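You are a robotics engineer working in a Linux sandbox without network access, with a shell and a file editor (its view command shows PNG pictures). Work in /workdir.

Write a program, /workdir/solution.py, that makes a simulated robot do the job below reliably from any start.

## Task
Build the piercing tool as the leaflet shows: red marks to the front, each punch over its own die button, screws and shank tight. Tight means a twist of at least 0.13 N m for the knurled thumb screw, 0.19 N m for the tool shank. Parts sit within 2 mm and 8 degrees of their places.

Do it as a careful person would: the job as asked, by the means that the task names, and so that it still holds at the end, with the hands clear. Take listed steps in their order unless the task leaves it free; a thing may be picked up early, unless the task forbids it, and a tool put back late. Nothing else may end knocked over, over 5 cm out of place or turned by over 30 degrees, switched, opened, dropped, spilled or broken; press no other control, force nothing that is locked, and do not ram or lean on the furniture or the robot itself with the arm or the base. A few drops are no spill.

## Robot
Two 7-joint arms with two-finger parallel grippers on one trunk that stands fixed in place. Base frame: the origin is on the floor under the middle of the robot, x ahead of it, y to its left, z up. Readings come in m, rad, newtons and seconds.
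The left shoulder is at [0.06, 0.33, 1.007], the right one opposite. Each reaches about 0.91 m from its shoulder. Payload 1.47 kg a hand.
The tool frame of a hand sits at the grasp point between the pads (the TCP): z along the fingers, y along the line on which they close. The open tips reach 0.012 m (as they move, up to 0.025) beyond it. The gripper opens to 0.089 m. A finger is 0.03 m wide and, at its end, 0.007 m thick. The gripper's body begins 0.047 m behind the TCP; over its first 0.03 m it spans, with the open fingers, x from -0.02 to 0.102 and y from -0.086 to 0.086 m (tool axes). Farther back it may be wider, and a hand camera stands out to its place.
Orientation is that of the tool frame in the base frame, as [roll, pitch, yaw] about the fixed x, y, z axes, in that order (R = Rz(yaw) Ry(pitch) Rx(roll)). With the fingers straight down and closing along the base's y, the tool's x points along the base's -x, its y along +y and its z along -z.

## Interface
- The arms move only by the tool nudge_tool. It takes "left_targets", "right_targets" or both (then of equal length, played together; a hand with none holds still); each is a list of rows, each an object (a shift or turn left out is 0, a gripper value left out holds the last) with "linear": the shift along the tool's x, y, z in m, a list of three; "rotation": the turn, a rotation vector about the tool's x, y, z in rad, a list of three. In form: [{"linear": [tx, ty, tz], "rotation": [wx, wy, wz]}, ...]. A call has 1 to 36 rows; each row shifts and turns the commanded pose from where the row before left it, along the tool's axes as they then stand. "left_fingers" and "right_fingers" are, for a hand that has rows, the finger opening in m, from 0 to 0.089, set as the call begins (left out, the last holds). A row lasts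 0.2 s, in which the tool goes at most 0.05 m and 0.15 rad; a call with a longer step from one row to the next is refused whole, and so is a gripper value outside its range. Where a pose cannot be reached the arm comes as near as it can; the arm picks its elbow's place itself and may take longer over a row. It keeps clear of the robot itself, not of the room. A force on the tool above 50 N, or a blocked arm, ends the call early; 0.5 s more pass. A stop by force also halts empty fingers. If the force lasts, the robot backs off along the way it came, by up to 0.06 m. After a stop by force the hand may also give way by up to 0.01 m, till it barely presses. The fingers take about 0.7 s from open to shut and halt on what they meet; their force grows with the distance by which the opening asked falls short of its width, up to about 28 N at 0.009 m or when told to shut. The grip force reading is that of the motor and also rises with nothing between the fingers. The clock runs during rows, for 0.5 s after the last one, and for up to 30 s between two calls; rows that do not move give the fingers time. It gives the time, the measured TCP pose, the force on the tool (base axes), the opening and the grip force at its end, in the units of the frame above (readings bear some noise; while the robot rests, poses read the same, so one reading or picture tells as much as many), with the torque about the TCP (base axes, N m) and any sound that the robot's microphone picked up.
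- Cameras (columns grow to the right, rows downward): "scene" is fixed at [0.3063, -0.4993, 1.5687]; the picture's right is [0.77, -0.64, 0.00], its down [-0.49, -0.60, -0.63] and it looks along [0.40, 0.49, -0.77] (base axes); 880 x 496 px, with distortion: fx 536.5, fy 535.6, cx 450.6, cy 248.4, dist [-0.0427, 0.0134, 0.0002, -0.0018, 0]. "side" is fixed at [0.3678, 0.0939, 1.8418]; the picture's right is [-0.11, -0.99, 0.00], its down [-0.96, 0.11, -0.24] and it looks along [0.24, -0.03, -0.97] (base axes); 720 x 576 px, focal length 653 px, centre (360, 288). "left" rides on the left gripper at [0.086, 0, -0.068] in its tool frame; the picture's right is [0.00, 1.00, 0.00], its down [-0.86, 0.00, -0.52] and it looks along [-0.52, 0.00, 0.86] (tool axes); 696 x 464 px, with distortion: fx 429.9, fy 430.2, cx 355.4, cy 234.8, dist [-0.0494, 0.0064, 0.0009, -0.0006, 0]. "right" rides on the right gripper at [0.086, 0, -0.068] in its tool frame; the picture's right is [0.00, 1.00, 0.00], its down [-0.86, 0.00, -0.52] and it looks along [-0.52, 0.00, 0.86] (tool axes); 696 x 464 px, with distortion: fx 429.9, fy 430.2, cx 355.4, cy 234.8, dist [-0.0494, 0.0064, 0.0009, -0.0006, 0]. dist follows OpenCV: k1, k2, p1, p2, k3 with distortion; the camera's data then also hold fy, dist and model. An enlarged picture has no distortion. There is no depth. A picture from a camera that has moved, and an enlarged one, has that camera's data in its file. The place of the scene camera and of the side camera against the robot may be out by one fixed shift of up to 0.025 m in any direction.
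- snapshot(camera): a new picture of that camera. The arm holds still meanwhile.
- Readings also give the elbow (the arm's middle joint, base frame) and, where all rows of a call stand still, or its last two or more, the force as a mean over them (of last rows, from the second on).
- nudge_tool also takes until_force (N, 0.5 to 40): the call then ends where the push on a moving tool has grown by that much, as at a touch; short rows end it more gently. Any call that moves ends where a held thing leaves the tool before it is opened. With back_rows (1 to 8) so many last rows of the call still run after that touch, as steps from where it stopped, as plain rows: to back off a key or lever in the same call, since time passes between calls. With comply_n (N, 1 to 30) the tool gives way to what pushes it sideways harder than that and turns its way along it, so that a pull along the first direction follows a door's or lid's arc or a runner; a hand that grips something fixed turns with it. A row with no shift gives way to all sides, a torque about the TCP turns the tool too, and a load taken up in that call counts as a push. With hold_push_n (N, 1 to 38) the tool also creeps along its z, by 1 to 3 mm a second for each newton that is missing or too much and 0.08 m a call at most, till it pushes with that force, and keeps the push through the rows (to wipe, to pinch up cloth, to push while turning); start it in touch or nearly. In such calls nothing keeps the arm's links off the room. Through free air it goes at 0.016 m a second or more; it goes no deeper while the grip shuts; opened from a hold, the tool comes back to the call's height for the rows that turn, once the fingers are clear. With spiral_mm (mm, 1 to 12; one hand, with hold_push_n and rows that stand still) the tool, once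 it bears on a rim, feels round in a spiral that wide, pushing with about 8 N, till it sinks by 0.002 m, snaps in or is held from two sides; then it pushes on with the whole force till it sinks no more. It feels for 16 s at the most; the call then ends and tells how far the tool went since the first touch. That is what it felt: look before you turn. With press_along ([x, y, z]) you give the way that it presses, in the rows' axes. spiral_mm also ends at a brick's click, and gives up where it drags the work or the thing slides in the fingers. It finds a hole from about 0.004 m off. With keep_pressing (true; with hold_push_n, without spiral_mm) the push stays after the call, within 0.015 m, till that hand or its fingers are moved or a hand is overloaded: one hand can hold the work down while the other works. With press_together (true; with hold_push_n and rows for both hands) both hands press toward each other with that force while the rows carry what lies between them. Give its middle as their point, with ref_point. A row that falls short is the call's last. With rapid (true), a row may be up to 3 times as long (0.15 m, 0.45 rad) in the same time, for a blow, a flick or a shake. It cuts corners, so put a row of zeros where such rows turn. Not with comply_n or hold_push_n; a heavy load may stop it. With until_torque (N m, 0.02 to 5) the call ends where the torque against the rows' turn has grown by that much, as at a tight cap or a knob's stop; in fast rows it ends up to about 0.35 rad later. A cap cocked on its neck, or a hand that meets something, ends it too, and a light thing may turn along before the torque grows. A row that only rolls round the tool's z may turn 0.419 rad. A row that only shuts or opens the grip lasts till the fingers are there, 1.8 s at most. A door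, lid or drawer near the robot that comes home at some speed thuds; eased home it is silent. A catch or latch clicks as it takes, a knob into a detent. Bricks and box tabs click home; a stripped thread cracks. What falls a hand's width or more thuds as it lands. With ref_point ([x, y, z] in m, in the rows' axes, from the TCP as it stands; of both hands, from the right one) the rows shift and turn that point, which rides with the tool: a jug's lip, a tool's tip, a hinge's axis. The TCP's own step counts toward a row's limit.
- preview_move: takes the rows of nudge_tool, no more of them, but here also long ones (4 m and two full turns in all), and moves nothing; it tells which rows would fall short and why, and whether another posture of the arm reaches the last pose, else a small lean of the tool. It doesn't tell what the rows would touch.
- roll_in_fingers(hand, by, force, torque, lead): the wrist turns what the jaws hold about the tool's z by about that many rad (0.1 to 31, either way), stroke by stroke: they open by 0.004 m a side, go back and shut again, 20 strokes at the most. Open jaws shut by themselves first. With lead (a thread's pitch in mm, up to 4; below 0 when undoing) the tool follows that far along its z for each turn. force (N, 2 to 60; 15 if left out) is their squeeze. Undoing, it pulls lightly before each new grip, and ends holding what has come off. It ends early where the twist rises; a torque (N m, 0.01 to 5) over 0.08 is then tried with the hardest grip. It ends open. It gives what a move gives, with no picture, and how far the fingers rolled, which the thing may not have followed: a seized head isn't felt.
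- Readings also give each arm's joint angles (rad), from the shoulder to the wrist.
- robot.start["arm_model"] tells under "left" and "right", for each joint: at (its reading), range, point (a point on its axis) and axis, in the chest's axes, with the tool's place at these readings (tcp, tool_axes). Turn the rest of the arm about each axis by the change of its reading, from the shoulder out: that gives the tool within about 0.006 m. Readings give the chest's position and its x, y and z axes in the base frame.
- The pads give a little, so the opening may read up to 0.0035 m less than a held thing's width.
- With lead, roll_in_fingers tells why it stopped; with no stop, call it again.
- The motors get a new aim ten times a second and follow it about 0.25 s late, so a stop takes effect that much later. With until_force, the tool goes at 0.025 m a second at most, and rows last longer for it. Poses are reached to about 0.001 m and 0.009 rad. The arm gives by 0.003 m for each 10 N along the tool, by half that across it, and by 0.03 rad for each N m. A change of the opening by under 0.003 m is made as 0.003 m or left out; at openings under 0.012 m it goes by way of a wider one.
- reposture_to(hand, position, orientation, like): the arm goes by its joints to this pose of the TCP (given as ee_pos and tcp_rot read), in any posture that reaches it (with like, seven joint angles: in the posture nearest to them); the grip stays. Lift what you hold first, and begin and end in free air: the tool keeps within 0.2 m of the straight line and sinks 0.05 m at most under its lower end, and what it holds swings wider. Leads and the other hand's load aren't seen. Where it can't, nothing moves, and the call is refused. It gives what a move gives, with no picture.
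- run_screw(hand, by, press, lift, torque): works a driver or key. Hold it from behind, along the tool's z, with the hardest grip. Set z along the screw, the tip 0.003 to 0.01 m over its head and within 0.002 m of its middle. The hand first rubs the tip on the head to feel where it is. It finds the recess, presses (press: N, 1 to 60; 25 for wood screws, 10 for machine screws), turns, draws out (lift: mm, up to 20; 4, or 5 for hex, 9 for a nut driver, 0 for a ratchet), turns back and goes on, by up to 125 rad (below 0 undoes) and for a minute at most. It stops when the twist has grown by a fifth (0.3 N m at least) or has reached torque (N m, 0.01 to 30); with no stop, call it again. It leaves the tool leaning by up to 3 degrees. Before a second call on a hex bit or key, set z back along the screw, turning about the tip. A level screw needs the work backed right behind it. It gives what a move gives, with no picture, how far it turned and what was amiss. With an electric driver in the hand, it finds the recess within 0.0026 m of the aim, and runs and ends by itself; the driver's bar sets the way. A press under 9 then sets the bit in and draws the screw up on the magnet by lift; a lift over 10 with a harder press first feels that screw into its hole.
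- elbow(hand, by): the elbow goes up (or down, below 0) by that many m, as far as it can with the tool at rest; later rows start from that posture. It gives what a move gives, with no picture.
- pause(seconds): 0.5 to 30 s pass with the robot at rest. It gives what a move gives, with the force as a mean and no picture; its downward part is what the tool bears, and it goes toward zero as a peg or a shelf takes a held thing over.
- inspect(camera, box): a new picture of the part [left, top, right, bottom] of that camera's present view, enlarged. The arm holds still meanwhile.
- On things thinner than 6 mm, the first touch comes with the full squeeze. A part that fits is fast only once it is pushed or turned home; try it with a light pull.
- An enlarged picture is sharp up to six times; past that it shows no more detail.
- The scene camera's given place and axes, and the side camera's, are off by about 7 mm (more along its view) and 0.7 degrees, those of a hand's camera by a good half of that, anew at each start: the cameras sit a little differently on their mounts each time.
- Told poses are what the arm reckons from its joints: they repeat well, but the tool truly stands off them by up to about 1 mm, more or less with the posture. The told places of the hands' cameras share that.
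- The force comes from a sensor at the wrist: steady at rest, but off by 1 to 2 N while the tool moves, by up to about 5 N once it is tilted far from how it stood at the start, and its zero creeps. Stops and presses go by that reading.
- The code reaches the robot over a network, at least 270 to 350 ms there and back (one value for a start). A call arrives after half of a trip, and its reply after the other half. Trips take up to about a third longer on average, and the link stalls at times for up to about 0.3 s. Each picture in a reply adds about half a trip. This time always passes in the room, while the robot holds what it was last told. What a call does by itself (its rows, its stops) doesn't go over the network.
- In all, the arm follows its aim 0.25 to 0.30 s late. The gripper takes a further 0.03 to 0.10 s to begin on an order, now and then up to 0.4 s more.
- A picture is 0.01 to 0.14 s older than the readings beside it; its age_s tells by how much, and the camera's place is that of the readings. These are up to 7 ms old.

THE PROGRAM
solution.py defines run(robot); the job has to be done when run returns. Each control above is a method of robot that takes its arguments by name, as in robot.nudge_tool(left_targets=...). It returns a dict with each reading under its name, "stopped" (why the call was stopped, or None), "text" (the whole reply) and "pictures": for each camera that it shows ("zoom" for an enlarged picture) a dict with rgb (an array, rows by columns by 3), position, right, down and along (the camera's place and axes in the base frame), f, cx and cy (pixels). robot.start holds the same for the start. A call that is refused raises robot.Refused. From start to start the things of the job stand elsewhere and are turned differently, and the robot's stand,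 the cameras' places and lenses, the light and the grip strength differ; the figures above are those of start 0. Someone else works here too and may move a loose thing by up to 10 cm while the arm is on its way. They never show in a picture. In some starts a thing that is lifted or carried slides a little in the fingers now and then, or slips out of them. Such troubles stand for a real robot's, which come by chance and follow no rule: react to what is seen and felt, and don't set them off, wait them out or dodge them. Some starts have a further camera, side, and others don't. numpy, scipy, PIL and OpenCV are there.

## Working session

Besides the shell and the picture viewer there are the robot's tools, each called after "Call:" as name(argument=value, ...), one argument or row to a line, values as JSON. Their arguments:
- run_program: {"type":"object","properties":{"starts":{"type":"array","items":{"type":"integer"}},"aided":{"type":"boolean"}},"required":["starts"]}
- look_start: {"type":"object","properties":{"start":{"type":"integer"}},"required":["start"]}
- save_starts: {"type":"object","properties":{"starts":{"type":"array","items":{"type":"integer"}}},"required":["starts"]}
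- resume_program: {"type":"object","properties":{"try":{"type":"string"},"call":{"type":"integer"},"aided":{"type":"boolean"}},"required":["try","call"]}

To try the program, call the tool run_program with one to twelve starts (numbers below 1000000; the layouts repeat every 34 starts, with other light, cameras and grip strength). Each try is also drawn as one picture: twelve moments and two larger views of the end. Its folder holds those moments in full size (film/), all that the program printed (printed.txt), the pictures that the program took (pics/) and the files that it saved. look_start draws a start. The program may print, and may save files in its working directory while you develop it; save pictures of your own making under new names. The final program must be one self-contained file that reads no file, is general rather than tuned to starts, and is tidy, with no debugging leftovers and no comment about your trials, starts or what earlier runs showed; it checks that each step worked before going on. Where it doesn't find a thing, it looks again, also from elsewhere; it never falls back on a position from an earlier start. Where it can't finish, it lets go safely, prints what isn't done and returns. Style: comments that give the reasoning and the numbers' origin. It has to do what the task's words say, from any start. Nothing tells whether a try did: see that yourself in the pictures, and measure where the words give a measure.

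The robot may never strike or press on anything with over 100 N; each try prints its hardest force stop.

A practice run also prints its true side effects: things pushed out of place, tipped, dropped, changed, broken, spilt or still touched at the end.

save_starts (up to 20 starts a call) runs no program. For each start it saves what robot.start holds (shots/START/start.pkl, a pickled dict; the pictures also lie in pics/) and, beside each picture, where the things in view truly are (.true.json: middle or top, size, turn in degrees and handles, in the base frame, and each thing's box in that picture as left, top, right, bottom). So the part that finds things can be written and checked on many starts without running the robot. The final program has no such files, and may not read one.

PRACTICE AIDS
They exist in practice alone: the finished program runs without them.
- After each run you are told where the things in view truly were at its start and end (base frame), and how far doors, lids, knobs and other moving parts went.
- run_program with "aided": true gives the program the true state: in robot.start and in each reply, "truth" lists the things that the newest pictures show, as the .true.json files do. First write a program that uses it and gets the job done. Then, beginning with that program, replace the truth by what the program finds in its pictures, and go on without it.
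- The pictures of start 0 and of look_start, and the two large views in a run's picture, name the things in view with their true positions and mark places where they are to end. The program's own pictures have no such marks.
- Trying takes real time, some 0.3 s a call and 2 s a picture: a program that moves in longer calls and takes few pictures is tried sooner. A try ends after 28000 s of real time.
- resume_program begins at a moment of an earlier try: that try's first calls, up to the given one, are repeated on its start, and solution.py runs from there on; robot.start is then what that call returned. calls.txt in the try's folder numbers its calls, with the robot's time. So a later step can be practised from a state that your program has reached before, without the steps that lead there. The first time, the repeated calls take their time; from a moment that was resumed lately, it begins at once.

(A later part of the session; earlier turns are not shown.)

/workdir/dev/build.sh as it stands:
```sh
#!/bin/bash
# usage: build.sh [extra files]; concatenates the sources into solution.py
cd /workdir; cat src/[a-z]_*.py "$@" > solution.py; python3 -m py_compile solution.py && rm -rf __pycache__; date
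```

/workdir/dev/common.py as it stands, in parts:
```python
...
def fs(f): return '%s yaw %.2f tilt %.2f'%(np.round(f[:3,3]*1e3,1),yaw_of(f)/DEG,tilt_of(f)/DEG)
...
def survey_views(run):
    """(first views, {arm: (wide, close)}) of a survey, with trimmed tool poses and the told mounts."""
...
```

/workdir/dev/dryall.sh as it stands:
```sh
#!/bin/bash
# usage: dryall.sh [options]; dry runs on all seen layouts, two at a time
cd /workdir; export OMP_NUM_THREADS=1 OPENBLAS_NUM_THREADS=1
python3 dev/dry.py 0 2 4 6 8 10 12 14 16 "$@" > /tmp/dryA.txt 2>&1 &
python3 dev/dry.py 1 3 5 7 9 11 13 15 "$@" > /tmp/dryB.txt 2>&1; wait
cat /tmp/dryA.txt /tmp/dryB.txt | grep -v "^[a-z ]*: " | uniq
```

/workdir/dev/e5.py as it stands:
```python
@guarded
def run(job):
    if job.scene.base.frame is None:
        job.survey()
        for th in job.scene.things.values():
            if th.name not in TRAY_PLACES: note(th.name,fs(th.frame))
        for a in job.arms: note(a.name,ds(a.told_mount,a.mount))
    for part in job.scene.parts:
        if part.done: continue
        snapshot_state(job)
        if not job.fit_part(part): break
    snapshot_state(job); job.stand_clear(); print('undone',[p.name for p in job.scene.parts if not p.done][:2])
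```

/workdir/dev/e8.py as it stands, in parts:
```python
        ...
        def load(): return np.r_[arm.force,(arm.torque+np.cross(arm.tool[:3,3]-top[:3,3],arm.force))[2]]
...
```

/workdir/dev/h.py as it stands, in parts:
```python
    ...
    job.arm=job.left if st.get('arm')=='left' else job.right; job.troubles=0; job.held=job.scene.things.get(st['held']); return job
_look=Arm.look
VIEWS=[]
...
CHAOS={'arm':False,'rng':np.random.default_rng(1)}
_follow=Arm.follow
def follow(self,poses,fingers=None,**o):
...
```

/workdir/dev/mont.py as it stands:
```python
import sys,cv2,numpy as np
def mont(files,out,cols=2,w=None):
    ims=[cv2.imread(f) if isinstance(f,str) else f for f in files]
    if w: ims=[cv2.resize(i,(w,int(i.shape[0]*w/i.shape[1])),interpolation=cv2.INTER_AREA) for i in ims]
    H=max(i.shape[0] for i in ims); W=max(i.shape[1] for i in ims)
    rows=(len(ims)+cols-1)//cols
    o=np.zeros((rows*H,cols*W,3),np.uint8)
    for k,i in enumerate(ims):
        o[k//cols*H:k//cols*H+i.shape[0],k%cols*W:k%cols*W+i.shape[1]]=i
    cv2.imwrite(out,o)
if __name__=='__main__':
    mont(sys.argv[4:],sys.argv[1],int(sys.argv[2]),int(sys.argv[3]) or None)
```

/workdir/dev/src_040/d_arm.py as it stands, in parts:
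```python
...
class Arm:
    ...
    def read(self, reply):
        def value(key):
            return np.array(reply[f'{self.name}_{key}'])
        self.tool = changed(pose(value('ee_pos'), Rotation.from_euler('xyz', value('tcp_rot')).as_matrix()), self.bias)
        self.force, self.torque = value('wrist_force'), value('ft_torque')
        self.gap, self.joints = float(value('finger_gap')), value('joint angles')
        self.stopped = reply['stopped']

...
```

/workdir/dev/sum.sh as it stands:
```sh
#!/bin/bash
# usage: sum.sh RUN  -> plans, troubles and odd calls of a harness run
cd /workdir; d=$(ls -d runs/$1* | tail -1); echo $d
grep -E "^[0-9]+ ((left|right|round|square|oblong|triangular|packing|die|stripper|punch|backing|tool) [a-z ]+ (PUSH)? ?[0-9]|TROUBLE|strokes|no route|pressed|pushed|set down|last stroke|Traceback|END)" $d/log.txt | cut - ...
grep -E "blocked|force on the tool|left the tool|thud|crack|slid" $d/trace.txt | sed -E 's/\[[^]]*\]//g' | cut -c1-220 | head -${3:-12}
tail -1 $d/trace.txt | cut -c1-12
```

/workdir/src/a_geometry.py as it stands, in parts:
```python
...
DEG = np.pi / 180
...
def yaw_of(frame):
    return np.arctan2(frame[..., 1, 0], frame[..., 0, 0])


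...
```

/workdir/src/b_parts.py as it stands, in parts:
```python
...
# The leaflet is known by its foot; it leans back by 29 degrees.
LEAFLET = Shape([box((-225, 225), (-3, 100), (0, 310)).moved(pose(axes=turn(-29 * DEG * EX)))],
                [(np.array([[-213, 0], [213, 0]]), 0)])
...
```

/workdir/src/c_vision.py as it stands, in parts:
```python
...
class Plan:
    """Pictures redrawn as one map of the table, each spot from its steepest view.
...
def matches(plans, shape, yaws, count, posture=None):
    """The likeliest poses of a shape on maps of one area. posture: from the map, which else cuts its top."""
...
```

View /workdir/v/t.png

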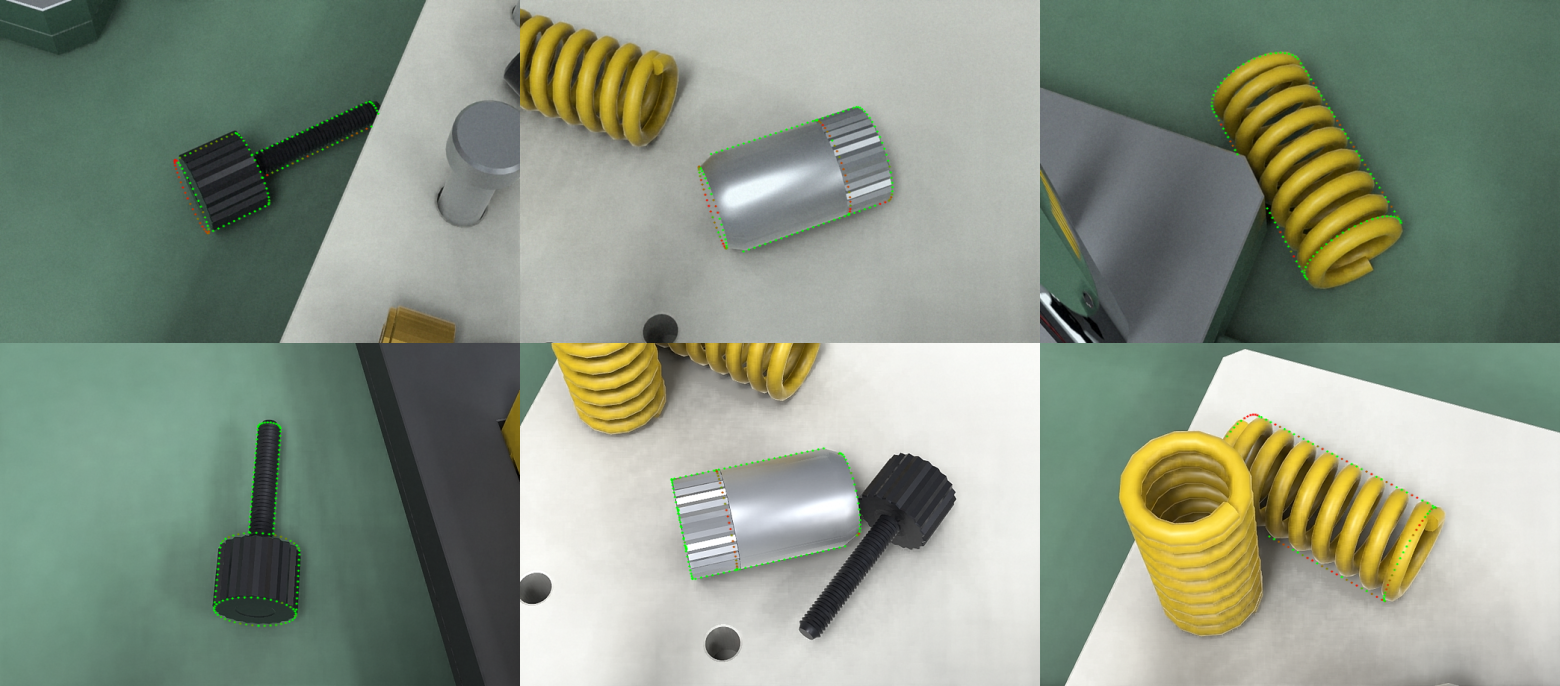

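```bash
cd /workdir; export OMP_NUM_THREADS=1; python3 dev/m36.py runs/037_start{5,6,7,8} > /tmp/sA.txt 2>&1 & python3 dev/m36.py runs/037_start{9,10,11,15} > /tmp/sB.txt 2>&1; wait; cat /tmp/sA.txt /tmp/sB.txt | sed -E 's/\[[^]]*\] yaw [-0-9.]+ tilt/tilt/; s/ +/ /g' | cut -c1-130
```

```text
solution_src:712: RuntimeWarning: Mean of empty slice.
 ret = ret.dtype.type(ret / rcount)
runs/037_start5 46s
 rack tilt 0.00 
 leaflet tilt 0.00 
 packing plate tilt 0.71 d [ 0.2 -0.7 -1.9] yaw 0.3 true tilt 0
 die plate tilt 1.02 d [ 0. -0.4 -1.3] yaw 0.4 true tilt 0
 stripper plate tilt 14.01 d [ 0.3 -1.1 -1.7] yaw 0.4 true tilt 14
 punch holder tilt 26.70 d [ 0.2 -1.5 -1.7] yaw 0.3 true tilt 25
 round punch tilt 0.00 d [-0.1 1.2 -0.9] yaw 0.7 true tilt 0
 backing plate tilt 3.19 d [ 0.6 -0.4 0.7] yaw 0.2 true tilt 0
 packing on rack [ -1.26 -137.27 17.05] [ 0.66 -0.26 -0.6 ] backing on stand [ 0.34 -0.03 19.68] [ 3.19 0.02 -0.15]
runs/037_start6 82s
 rack tilt 0.00 
 leaflet tilt 0.00 
 packing plate tilt 0.41 d [ 0.7 -0.9 -1.1] yaw 0.2 true tilt 0
 die plate tilt 4.92 d [-1. -0.1 -1.9] yaw -0.3 true tilt 4
 stripper plate tilt 2.52 d [ 0. 0.3 -1.3] yaw 0.0 true tilt 0
 punch holder tilt 2.68 d [-0.3 -0.7 -1.3] yaw 0.2 true tilt 3
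 round punch tilt 0.00 d [ 0.9 1.1 -0.6] yaw -0.2 true tilt 0
 backing plate tilt 0.27 d [ 0.2 0.5 -2. ] yaw -0.2 true tilt 0
 packing on rack [ -0.07 -126.53 17.52] [ 0.34 -0.22 -0.21] backing on stand [ 0.33 -0.1 16.58] [-0.2 -0.18 0.02]
runs/037_start7 48s
 rack tilt 0.00 
 leaflet tilt 0.00 
 packing plate tilt 0.62 d [-0.2 0.3 -1.8] yaw -0.3 true tilt 0
 die plate tilt 0.53 d [-0.4 -0.4 -1.9] yaw -0.3 true tilt 0
 stripper plate tilt 0.86 d [ 0.3 0.2 -1.7] yaw 0.2 true tilt 0
 punch holder tilt 2.39 d [ 0. -0.2 -1.7] yaw 0.1 true tilt 2
 round punch tilt 0.00 d [ 1.6 -0.4 -0.7] yaw -0.5 true tilt 0
 backing plate tilt 1.44 d [ 1.1 -0.5 -2.6] yaw -0.4 true tilt 0
 packing on rack [ 0.43 -132.93 16.91] [0.52 0.33 0.15] backing on stand [ 0.4 -0.28 16.14] [ 1.44 -0.1 0.01]
runs/037_start8 47s
 rack tilt 0.00 
 leaflet tilt 0.00 
 packing plate tilt 1.09 d [ 0.8 -0.9 -2. ] yaw -0.4 true tilt 0
 die plate tilt 0.23 d [ 0.8 0.1 -1.7] yaw -0.3 true tilt 0
 stripper plate tilt 2.67 d [ 0.8 -0.6 -1.6] yaw -0.2 true tilt 0
 punch holder tilt 8.30 d [ 1.3 -1. -1.1] yaw -0.3 true tilt 9
 round punch tilt 0.00 d [-0. -0.2 -1.1] yaw 0.2 true tilt 0
 backing plate tilt 1.81 d [ 1.1 -0.2 -1.4] yaw -0.3 true tilt 0
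 packing on rack [ 1.03 -126.68 17.06] [0.95 0.54 0.38] backing on stand [-0.19 0.35 17.72] [1.78 0.32 0.02]
solution_src:712: RuntimeWarning: Mean of empty slice.
 ret = ret.dtype.type(ret / rcount)
runs/037_start9 56s
 rack tilt 0.00 
 leaflet tilt 0.00 
 packing plate tilt 0.93 d [ 1.4 -0. -2.6] yaw -0.1 true tilt 0
 die plate tilt 0.97 d [ 0.9 0.3 -1.7] yaw -0.0 true tilt 0
 stripper plate tilt 10.83 d [ 1.1 0.8 -2.2] yaw -0.1 true tilt 11
 punch holder tilt 13.16 d [ 0.8 -0.6 -1.8] yaw -0.1 true tilt 14
 round punch tilt 0.00 d [ 0.1 -0.6 -0.9] yaw 0.3 true tilt 0
 backing plate tilt 1.89 d [ 0.7 -0.7 -1.2] yaw 0.0 true tilt 0
 packing on rack [ 0.82 -127.23 16.24] [ 0.84 0.42 -0.1 ] backing on stand [-0.11 -1.13 17.72] [ 1.82 -0.5 -0.24]
runs/037_start10 62s
 rack tilt 0.00 
 leaflet tilt 0.00 
 packing plate tilt 1.63 d [-0.6 -0.8 -3.4] yaw 0.0 true tilt 0
 die plate tilt 13.08 d [-0.8 -0.4 -2. ] yaw 0.3 true tilt 13
 stripper plate tilt 9.37 d [ 0.1 -0.5 -3. ] yaw 0.7 true tilt 10
 punch holder tilt 29.00 d [ 0.2 -0.7 -2.7] yaw 0.3 true tilt 28
 round punch tilt 0.00 d [-0.4 0.7 -1. ] yaw 0.1 true tilt 0
 backing plate tilt 0.57 d [-0.7 -0.1 -1.6] yaw -0.3 true tilt 0
 packing on rack [ 0.83 -133. 15.53] [-1.6 -0.31 -0.02] backing on stand [-0.4 0.01 17.41] [-0.57 0.04 0.01]
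runs/037_start11 48s
 rack tilt 0.00 
 leaflet tilt 0.00 
 packing plate tilt 0.43 d [-0.3 0.2 -3.1] yaw -0.5 true tilt 0
 die plate tilt 0.28 d [-0.4 0.1 -2. ] yaw -0.2 true tilt 0
 stripper plate tilt 11.28 d [-0.1 -0.2 -3.2] yaw 0.3 true tilt 11
 punch holder tilt 1.92 d [-0.4 0.7 -1.4] yaw 0.5 true tilt 0
 round punch tilt 0.00 d [ 2.1 0.7 -0.9] yaw 0.5 true tilt 0
 backing plate tilt 3.07 d [ 0.1 0.3 -3.6] yaw -0.2 true tilt 0
 packing on rack [ 0.29 -126.76 15.79] [ 0.39 -0.17 -0.09] backing on stand [ 0.67 -0.59 15.31] [3.06 0.31 0.02]
runs/037_start15 69s
 rack tilt 0.00 
 leaflet None 
 packing plate tilt 1.41 d [-0.1 -0.3 -1.3] yaw -0.2 true tilt 0
 die plate tilt 3.00 d [ 0.4 -0. -2.5] yaw -0.4 true tilt 3
 stripper plate tilt 0.74 d [ 0. -0.4 -2.5] yaw -0.1 true tilt 0
 punch holder tilt 9.10 d [-0.2 0.3 -1.6] yaw 0.2 true tilt 9
 round punch tilt 0.00 d [-2.4 0.4 -1.5] yaw 0.2 true tilt 0
 backing plate tilt 1.38 d [-0.1 0.2 -1.7] yaw 0.1 true tilt 0
 packing on rack [ -1.39 -126.79 18.22] [ 0.55 1.29 -0.48] backing on stand [-0.17 -0.51 17.81] [ 1.31 -0.44 -0.8 ]
```

```bash
cd /workdir; cat src/[a-z]_*.py | sed -n 708,714p; python3 - <<'E'
import pickle,numpy as np
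L=pickle.load(open('/workdir/dev/layouts.pkl','rb'))
for s in sorted(L): print(s,np.round(L[s]['base'][:2,3],3),None if L[s]['leaflet'] is None else (np.round(L[s]['leaflet'][:3,3],3),round(np.degrees(np.arctan2(L[s]['leaflet'][1,0],L[s]['leaflet'][0,0])))))
E
```

```text
        eye = carry(inverse(frame), self.sight)
        points, tangents = map(np.vstack, zip(shape.edges(eye)[:2], *shape.grain))
        seen = ~np.any([solid.hides(eye, points, -0.2 * MM) for solid in shape.solids], 0)
        ways = on_map(tangents[seen] @ frame[:3, :3].T) @ [1, 1j]
        edge = -np.exp(2j * np.angle(ways)) * np.abs(ways) / np.abs(ways).mean()
        patterns = {0: dots(points[seen], edge.real), 1: dots(points[seen], edge.imag)}
        if shape.walls:
0 [0.71 0.03] (array([ 0.903, -0.06 ,  0.744]), -86)
1 [0.711 0.03 ] (array([0.87 , 0.03 , 0.744]), -90)
2 [0.711 0.03 ] (array([0.903, 0.03 , 0.744]), -94)
3 [0.711 0.03 ] (array([0.937, 0.022, 0.744]), -82)
4 [0.71 0.13] (array([0.933, 0.112, 0.744]), -88)
5 [0.711 0.029] (array([ 0.915, -0.068,  0.744]), -82)
6 [0.711 0.03 ] (array([0.939, 0.042, 0.744]), -91)
7 [0.711 0.03 ] (array([0.905, 0.005, 0.744]), -96)
8 [0.711 0.13 ] (array([0.919, 0.087, 0.744]), -90)
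9 [ 0.711 -0.02 ] (array([ 0.901, -0.066,  0.744]), -80)
10 [0.71  0.081] (array([0.874, 0.058, 0.744]), -88)
11 [0.711 0.029] (array([0.917, 0.022, 0.744]), -98)
12 [0.71 0.03] (array([ 0.927, -0.004,  0.744]), -98)
13 [0.71 0.13] (array([0.872, 0.114, 0.744]), -91)
14 [0.71 0.03] (array([ 0.919, -0.06 ,  0.744]), -91)
15 [ 0.711 -0.02 ] (array([0.885, 0.014, 0.744]), -90)
16 [0.711 0.03 ] (array([ 0.919, -0.05 ,  0.744]), -108)
```

View /workdir/v/s_15.png

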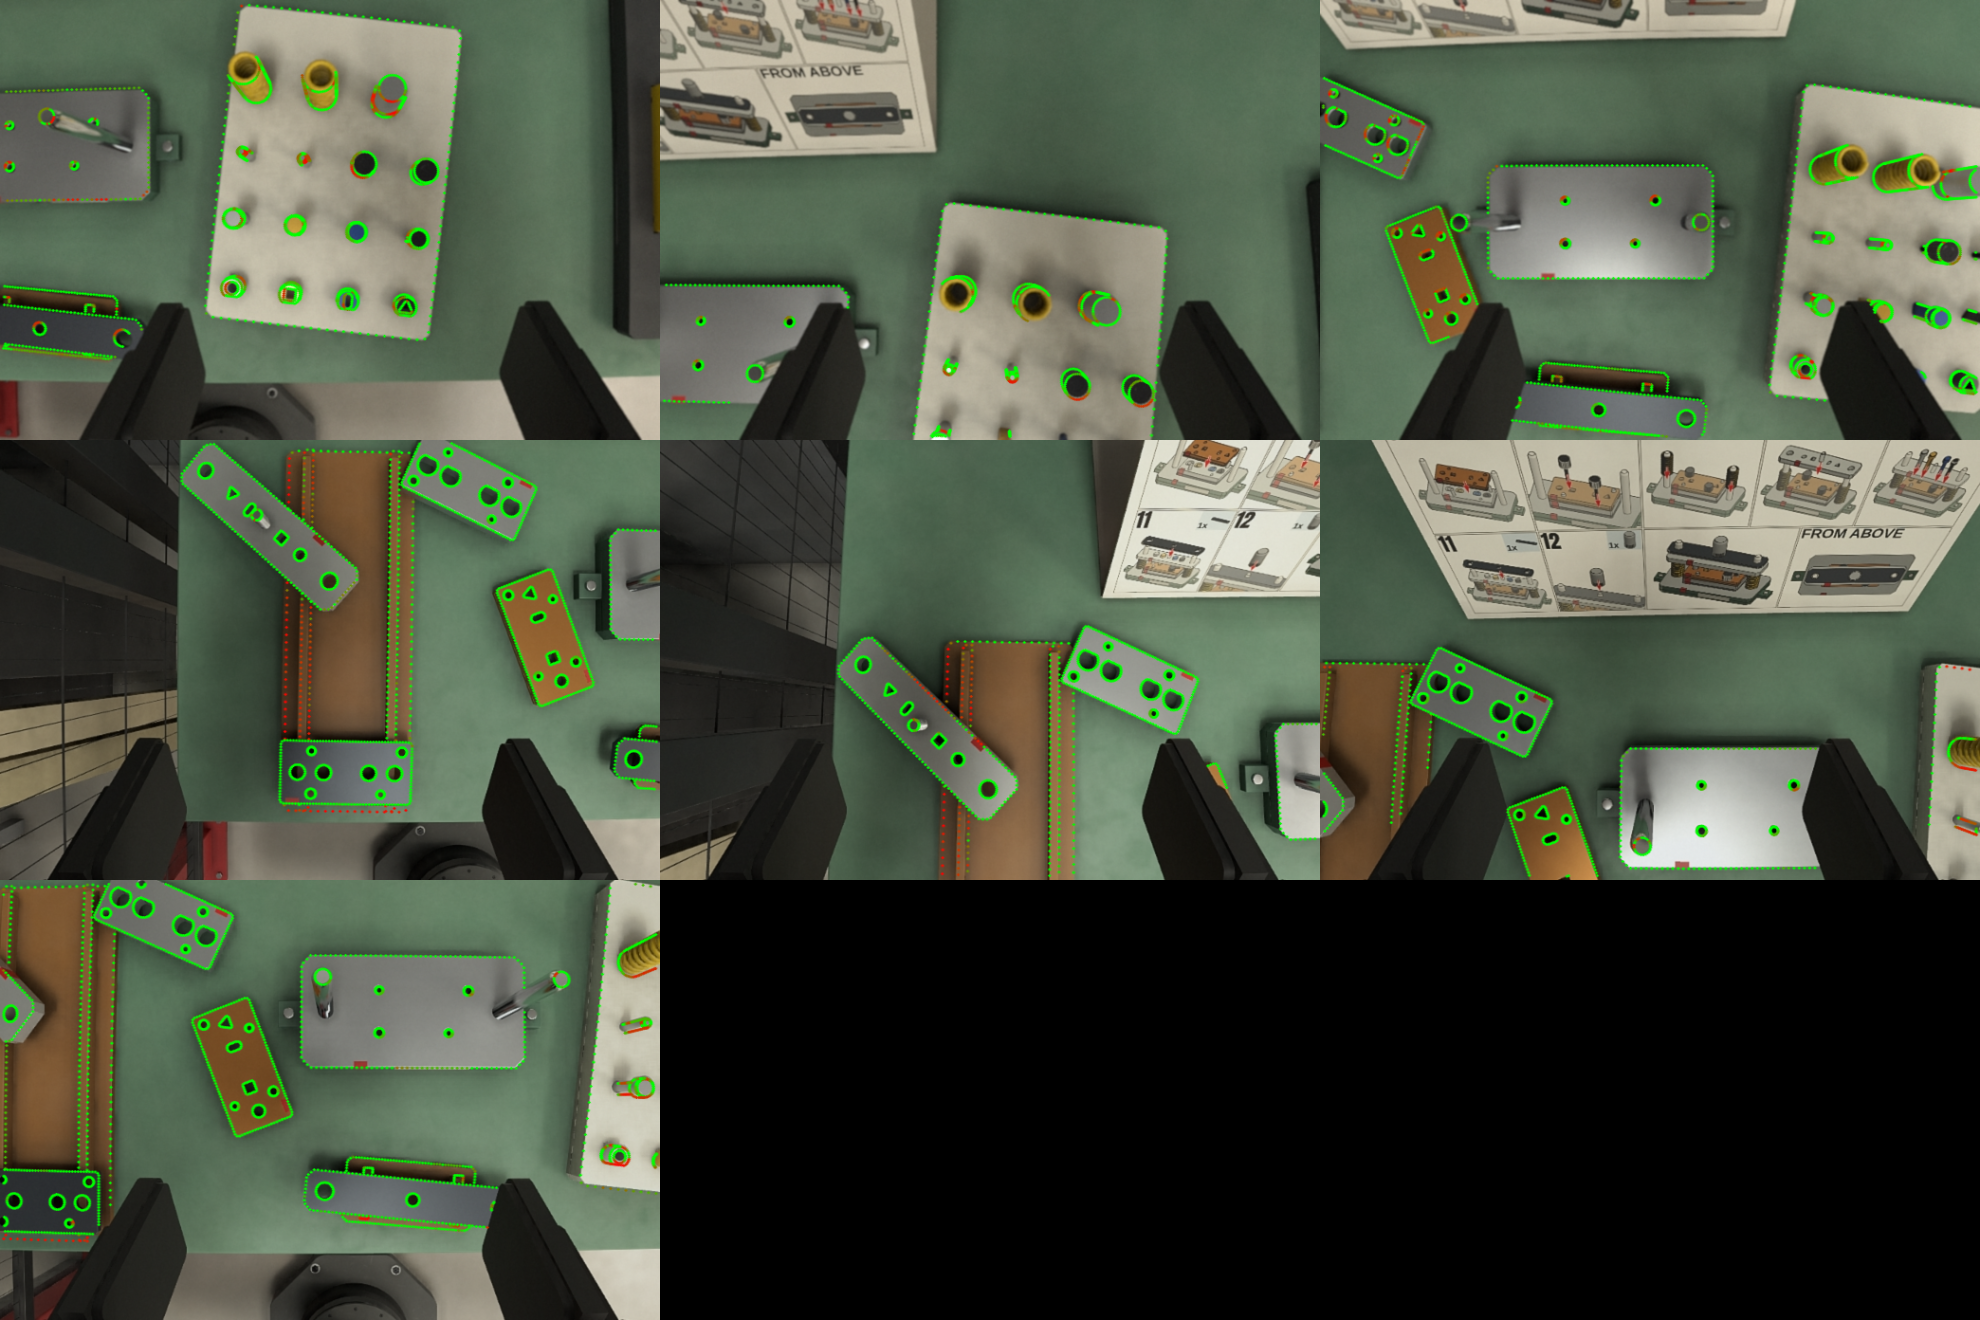

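```bash
cd /workdir; sed -i 's/box((-225, 225), (-3, 100), (0, 310))/box((-225, 225), (0, 100), (0, 310))/' src/b_parts.py
cat > dev/m45.py <<'E'
exec(open('/workdir/dev/common.py').read())
L=pickle.load(open('/workdir/dev/layouts.pkl','rb'))
for run in sys.argv[1:]:
    n=int(run.split('start')[1]); first,S=survey_views(run); st=pickle.load(open(sorted(glob.glob(run+'/state_*.pkl'))[0],'rb'))
    views=[]
    for a in st['arms']:
        for v in S[a['name']][0]: v.mount=a['mount']; views.append(v)
    plan=Plan(views,0.745); feet=matches([plan],LEAFLET,np.arange(-130,-50,1.5),5)
    print(n,fs(L[n%34]['leaflet']),[(np.round(f[:2,3]*1e3).astype(int).tolist(),round(yaw_of(f)/DEG)) for f in feet])
E
export OMP_NUM_THREADS=1; python3 dev/m45.py runs/037_start{5,6,7,8} & python3 dev/m45.py runs/037_start{9,10,11,15} runs/038*; wait; dev/dryall.sh | cut -c1-170
```

```text
5 [914.5 -67.5 744. ] yaw -82.00 tilt 0.00 [([913, -64], -82), ([915, -80], -82), ([911, -48], -82), ([923, -58], -79), ([927, -78], -79)]
6 [938.5  42.5 744. ] yaw -91.00 tilt 0.00 [([937, 34], -91), ([937, 56], -91), ([937, 16], -91), ([939, 46], -92), ([949, 44], -86)]
7 [904.5   4.5 744. ] yaw -95.50 tilt 0.00 [([905, 0], -96), ([907, 20], -96), ([903, -20], -96), ([903, -10], -97), ([915, 7], -92)]
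8 [918.5  86.5 744. ] yaw -89.50 tilt 0.00 [([919, 87], -90), ([919, 105], -90), ([919, 68], -90), ([921, 116], -91), ([925, 78], -92)]
9 [900.5 -65.5 744. ] yaw -80.50 tilt 0.00 [([899, -68], -80), ([901, -84], -80), ([895, -46], -80), ([905, -96], -82), ([915, -74], -86)]
10 [874.5  58.5 744. ] yaw -88.00 tilt 0.00 [([874, 58], -88), ([874, 40], -88), ([874, 76], -88), ([876, 20], -91), ([885, 56], -85)]
11 [916.5  22.5 744. ] yaw -98.50 tilt 0.00 [([917, 22], -98), ([915, 7], -98), ([919, 38], -97), ([915, -6], -100), ([927, 22], -94)]
15 [884.5  14.5 744. ] yaw -89.50 tilt 0.00 [([883, 12], -90), ([883, -8], -90), ([883, 32], -90), ([883, 42], -88), ([885, -32], -91)]
35 [870.5  30.5 744. ] yaw -89.50 tilt 0.00 [([872, 30], -90), ([872, 12], -90), ([872, 48], -90), ([872, 0], -91), ([879, 76], -86)]
41 [904.5   4.5 744. ] yaw -95.50 tilt 0.00 [([905, 10], -96), ([907, 27], -96), ([903, -10], -96), ([903, -22], -98), ([901, -38], -98)]
0 done t 1019 {'x': 2, 'reposture': 3, 'nudge': 386, 'elbow': 11} ymax [-0.13 -0.15] [] cpu 25
    packing plate  6.7 l az0 l15 at [21  0  5] w56 d0.0 spare 172 27 tw 101 69 to [711  30 761] y0
    die plate PUSH 17.1 l az55 l20 at [-76 -15   9] w0 d0.0 spare 50 63 tw 25 19 to [831 100 739] y37
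    die plate  12.4 l az0 l40 at [ 7  0 11] w56 d0.0 spare 34 226 tw 55 -11 to [576 -40 739] y60
    punch holder  7.4 l az-80 l40 at [ 1 -3 24] w10 d0.0 spare 126 208 tw -58 62 to [676 220 739] y120
Traceback (most recent call last):
  File "/workdir/dev/dry.py", line 103, in <module>
    if s.isdigit(): dry(int(s),'v' in sys.argv)
                    ~~~^^^^^^^^^^^^^^^^^^^^^^^^
  File "/workdir/dev/dry.py", line 96, in dry
    if not job.fit_part(part): break
           ~~~~~~~~~~~~^^^^^^
  File "solution_src", line 2126, in fit_part
  File "solution_src", line 2085, in advance
  File "/workdir/dev/dry.py", line 75, in take2
    def take2(part,plan): r.width=plan.width; take(part,plan)
                                              ~~~~^^^^^^^^^^^
  File "solution_src", line 1855, in take
  File "solution_src", line 1838, in reach_for
  File "solution_src", line 1703, in travel
  File "h", line 82, in follow
    def tighten(part):
           ^^^^^^^^^^^
  File "h", line 82, in follow
    def tighten(part):
           ^^^^^^^^^^^
  File "h", line 82, in follow
    def tighten(part):
           ^^^^^^^^^^^
RecursionError: maximum recursion depth exceeded
1 done t 962 {'x': 2, 'reposture': 2, 'nudge': 364, 'elbow': 10} ymax [-0.17 -0.16] [] cpu 19
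    packing plate  6.4 l az0 l20 at [29  0  1] w56 d5.3 spare 183 32 tw 89 71 to [711  30 761] y0
    die plate PUSH 15.0 l az-15 l20 at [ 84 -12   2] w0 d0.0 spare 52 94 tw 20 21 to [682 203 739] y78
Traceback (most recent call last):
  File "/workdir/dev/dry.py", line 103, in <module>
    if s.isdigit(): dry(int(s),'v' in sys.argv)
                    ~~~^^^^^^^^^^^^^^^^^^^^^^^^
  File "/workdir/dev/dry.py", line 96, in dry
    if not job.fit_part(part): break
           ~~~~~~~~~~~~^^^^^^
  File "solution_src", line 2126, in fit_part
  File "solution_src", line 2085, in advance
  File "/workdir/dev/dry.py", line 75, in take2
    def take2(part,plan): r.width=plan.width; take(part,plan)
                                              ~~~~^^^^^^^^^^^
  File "solution_src", line 1855, in take
  File "solution_src", line 1838, in reach_for
  File "solution_src", line 1703, in travel
  File "h", line 82, in follow
    def tighten(part):
           ^^^^^^^^^^^
  File "h", line 82, in follow
    def tighten(part):
           ^^^^^^^^^^^
  File "h", line 82, in follow
    def tighten(part):
           ^^^^^^^^^^^
RecursionError: maximum recursion depth exceeded
```

```bash
cd /workdir; sed -i 's/^_follow=Arm.follow$/_follow=globals().get("_follow",Arm.follow)/; s/^_look=Arm.look$/_look=globals().get("_look",Arm.look)/' dev/h.py; dev/dryall.sh | grep -vE "^    " | cut -c1-170; dev/build.sh dev/h.py dev/e5.py
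```

```text
0 done t 1019 {'x': 2, 'reposture': 3, 'nudge': 386, 'elbow': 11} ymax [-0.13 -0.15] [] cpu 24
2 done t 993 {'x': 2, 'reposture': 3, 'nudge': 375, 'elbow': 10} ymax [-0.12 -0.13] [] cpu 25
4 done t 980 {'x': 2, 'reposture': 4, 'nudge': 350, 'elbow': 11} ymax [-0.16 -0.27] [] cpu 15

6 done t 978 {'x': 2, 'reposture': 2, 'nudge': 366, 'elbow': 12} ymax [-0.11 -0.17] [] cpu 20
8 done t 1093 {'x': 2, 'reposture': 5, 'nudge': 387, 'elbow': 15} ymax [-0.24 -0.2 ] [] cpu 23
10 done t 1051 {'x': 2, 'reposture': 3, 'nudge': 375, 'elbow': 18} ymax [-0.19 -0.14] [] cpu 20
12 done t 964 {'x': 2, 'reposture': 3, 'nudge': 364, 'elbow': 6} ymax [-0.12 -0.14] [] cpu 22
14 done t 974 {'x': 2, 'reposture': 2, 'nudge': 364, 'elbow': 16} ymax [-0.12 -0.14] [] cpu 21
16 done t 969 {'x': 2, 'reposture': 3, 'nudge': 364, 'elbow': 8} ymax [-0.14 -0.16] [] cpu 20
1 done t 962 {'x': 2, 'reposture': 2, 'nudge': 364, 'elbow': 10} ymax [-0.17 -0.16] [] cpu 18
3 done t 951 {'x': 2, 'reposture': 2, 'nudge': 362, 'elbow': 10} ymax [-0.12 -0.12] [] cpu 18
5 done t 959 {'x': 2, 'reposture': 3, 'nudge': 364, 'elbow': 6} ymax [-0.11 -0.14] [] cpu 17
7 done t 969 {'x': 2, 'reposture': 2, 'nudge': 366, 'elbow': 9} ymax [-0.11 -0.17] [] cpu 19
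9 done t 1037 {'x': 2, 'reposture': 3, 'nudge': 396, 'elbow': 15} ymax [-0.11 -0.16] [] cpu 26
11 done t 1004 {'x': 2, 'reposture': 2, 'nudge': 375, 'elbow': 17} ymax [-0.13 -0.13] [] cpu 21
13 done t 1020 {'x': 2, 'reposture': 3, 'nudge': 361, 'elbow': 16} ymax [-0.22 -0.2 ] [] cpu 17
15 done t 990 {'x': 2, 'reposture': 3, 'nudge': 374, 'elbow': 16} ymax [-0.14 -0.16] [] cpu 20
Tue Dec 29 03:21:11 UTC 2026
```

Call:
run_program(
  starts=[3],
  aided=true,
)

```text
start 3: the program ran to its end; ended at 1842 s after 873 calls; force stops 0; side effects: none; picture: runs/041_start3/film.png
truly, at the start (base frame, m): packing plate middle [0.551, 0.335, 0.761], turned -86.0 degrees; die plate middle [0.637, 0.34, 0.764], turned -86.0 degrees; stripper plate middle [0.784, 0.365, 0.764], turned 118.0 degrees; punch holder middle [0.771, 0.212, 0.757], turned 15.0 degrees; backing plate middle [0.572, 0.155, 0.762], turned -124.0 degrees; round die button middle [0.566, -0.137, 0.77], turned -96.0 degrees; round punch middle [0.625, -0.144, 0.772], turned -96.0 degrees; square die button middle [0.561, -0.187, 0.77], turned -96.0 degrees; square punch middle [0.619, -0.193, 0.772], turned -96.0 degrees; oblong die button middle [0.555, -0.237, 0.77], turned -96.0 degrees; oblong punch middle [0.614, -0.243, 0.772], turned -96.0 degrees; triangular die button middle [0.55, -0.286, 0.77], turned -96.0 degrees; triangular punch middle [0.609, -0.293, 0.772], turned -96.0 degrees; dowel pin middle [0.679, -0.15, 0.769], turned -96.0 degrees; die spring middle [0.739, -0.156, 0.792], turned -96.0 degrees; dowel pin middle [0.674, -0.199, 0.769], turned -96.0 degrees
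truly, at the end (base frame, m): packing plate middle [0.711, 0.03, 0.765], turned -90.0 degrees; die plate middle [0.712, 0.029, 0.774], turned -90.0 degrees; stripper plate middle [0.712, 0.03, 0.787], turned -90.0 degrees; punch holder middle [0.711, 0.03, 0.835], turned -90.0 degrees; backing plate middle [0.711, 0.03, 0.842], turned -90.0 degrees; round die button middle [0.713, 0.072, 0.774], turned -87.0 degrees; round punch middle [0.712, 0.073, 0.812], turned -88.0 degrees; square die button middle [0.713, 0.049, 0.774], turned -89.0 degrees; square punch middle [0.712, 0.05, 0.812], turned -90.0 degrees; oblong die button middle [0.713, 0.01, 0.774], turned -93.0 degrees; oblong punch middle [0.711, 0.01, 0.812], turned -84.0 degrees; triangular die button middle [0.712, -0.014, 0.774], turned -91.0 degrees; triangular punch middle [0.711, -0.013, 0.812], turned -91.0 degrees; dowel pin middle [0.693, 0.061, 0.774], turned -124.0 degrees; die spring middle [0.711, 0.107, 0.79], turned -107.0 degrees; dowel pin middle [0.73, -0.019, 0.774], turned -125.0 degrees
left dowel pin: it slipped out of the fingers
die plate: it has moved in the fingers
stripper plate: it has moved in the fingers
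left die spring: it has moved in the fingers
undone []
```

```bash
cd /workdir; dev/sum.sh 041
```

```text
runs/041_start3
38 left dowel pin  0.2 r az120 l20 at [ 0  0 30] w8 d0.0 spare 167 70 tw -9 2 to [692  61 749] y0
50 TROUBLE left dowel pin it slipped out of the fingers
63 right dowel pin  0.9 l az60 l30 at [ 0  0 32] w8 d0.0 spare 38 59 tw -6 54 to [730 -19 749] y-40
86 packing plate  6.4 l az180 l-20 at [5 0 1] w56 d5.3 spare 232 39 tw -84 -107 to [711  30 761] y0
106 die plate  5.9 l az0 l10 at [-6  0  7] w56 d2.4 spare 150 28 tw 92 69 to [711  30 767] y0
124 TROUBLE die plate it has moved in the fingers
125 die plate  3.6 l az-0 l11 at [-6  0 11] w56 d0.0 spare 25 28 tw 69 69 to [711  30 767] y0
146 round die button  4.5 r az130 l50 at [-5  5 17] w17 d8.3 spare 337 121 tw -36 -19 to [711  73 767] y0
168 pressed 2.015356858791172 [-0.76  1.16  0.36] [ 0.32  0.13 -2.73] [1.1 0.5 3.6]
171 square die button  3.8 r az90 l30 at [ 0  9 14] w17 d8.3 spare 311 70 tw 32 40 to [712  50 767] y0
191 pressed 3.5752965900355447 [-0.8   1.3   0.39] [ 0.12  0.24 -5.42] [0.6 0.  5.1]
194 oblong die button  1.8 l az50 l30 at [ 6  7 14] w17 d8.3 spare 88 112 tw -4 19 to [712  10 767] y0
219 pressed -1.9930273973888966 [0.88 0.57 0.9 ] [ 0.36 -0.52  2.65] [-1.   0.2  5.2]
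222 triangular die button  3.0 l az50 l50 at [ 5  5 17] w17 d8.3 spare 100 149 tw -13 28 to [712 -13 767] y0
246 pressed -2.513587062835605 [1.1  1.08 0.54] [ 0.41 -0.62  3.57] [-1.3  0.4  5.6]
249 stripper plate  12.1 l az180 l20 at [-12   0   9] w56 d0.0 spare 38 263 tw 72 -69 to [556 330 757] y-30
263 set down [ 0.02  0.14 -1.1 ] [-0.48  0.16  0.17] [-2.8 -0.8  3.2] None
265 stripper plate  3.1 l az180 l-20 at [-2  0  6] w56 d0.0 spare 172 41 tw -54 -108 to [711  30 780] y0
281 TROUBLE stripper plate it has moved in the fingers
282 stripper plate  1.9 l az180 l-23 at [-2  0 10] w56 d0.0 spare 42 44 tw -107 -106 to [711  30 780] y0
304 left thumb screw  0.3 r az120 l25 at [-1  2 43] w20 d0.0 spare 211 53 tw -21 0 to [731  61 761] y0
325 strokes 13.105840972689801 left 70.0 9.999999999999998 [-1.48 -4.08 67.22]
466 last stroke [-0.1 -2.3  0.1] [ 0.05 -0.16  0.01]
468 right thumb screw  0.1 r az100 l15 at [ 0  0 41] w20 d0.0 spare 188 75 tw -1 19 to [693  -1 761] y0
486 strokes 7.015623690889926 left 119.99999999999999 29.999999999999996 [ 2.2  -6.05 69.14]
577 last stroke [-0.1 -1.2  0. ] [ 0.01 -0.07  0.19]
579 left die spring  1.4 l az60 l40 at [ 0  0 34] w26 d0.0 spare 45 180 tw 1 35 to [711 108 761] y-10
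590 TROUBLE left die spring it has moved in the fingers
591 left die spring  0.7 l az60 l47 at [ 0  0 34] w24 d0.0 spare 176 194 tw 29 42 to [711 108 761] y-10
616 right die spring  0.8 r az140 l20 at [ 0  0 29] w26 d0.2 spare 114 93 tw -40 -31 to [711 -48 761] y0
639 punch holder  0.3 l az20 l20 at [ 0  0 19] w10 d0.0 spare 63 64 tw -52 51 to [711  30 817] y0
660 round punch  1.6 l az20 l20 at [ 5  2 48] w16 d2.3 spare 53 73 tw 41 54 to [712  72 785] y0
681 square punch  3.1 l az0 l45 at [ 7  0 51] w16 d5.8 spare 49 66 tw 73 83 to [712  49 785] y0
703 oblong punch  3.5 r az150 l35 at [-6  3 49] w16 d16.8 spare 254 103 tw -62 -44 to [712   9 785] y0
727 triangular punch  2.0 r az170 l25 at [-7  1 49] w16 d2.6 spare 201 53 tw -80 -62 to [712 -14 785] y0
748 backing plate  0.9 r az180 l35 at [-7  0  5] w36 d0.0 spare 148 38 tw -19 -73 to [711  30 837] y0
781 tool shank  0.2 r az120 l15 at [ 0  0 16] w25 d0.0 spare 119 40 tw -21 -1 to [711  30 851] y0
798 strokes 5.7025975688153725 left 130.0 25.0 [ 6.76 -8.06 40.9 ]
869 last stroke [ 0.1 -0.3  0. ] [-0.04 -0.16  0.19]
873 END
50 137.4 nudge r 7 {}   F  T  gap 0.0 stopped in row 7 (right hand): the held thing left the tool; the commanded pose is now the measured one
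132 305.4 nudge l 16 {'until_force': 12}   F  T  gap 0.056 stopped in row 10 (left hand): the force on the tool changed by as much as was asked; the commanded pose now lies on the row's line, as far along as the tool got
288 610.0 nudge l 11 {'until_force': 12}   F  T  gap 0.056 stopped in row 8 (left hand): the force on the tool changed by as much as was asked; the commanded pose now lies on the row's line, as far along as the tool got
296 623.1 nudge l 11 {'until_force': 12}   F  T  gap 0.056 stopped in row 8 (left hand): the force on the tool changed by as much as was asked; the commanded pose now lies on the row's line, as far along as the tool got
601 1279.1 nudge l 33 {'until_force': 12}   F  T  gap 0.024 stopped in row 8 (left hand): the force on the tool changed by as much as was asked; the commanded pose now lies on the row's line, as far along as the tool got
873 1841.4 n
```

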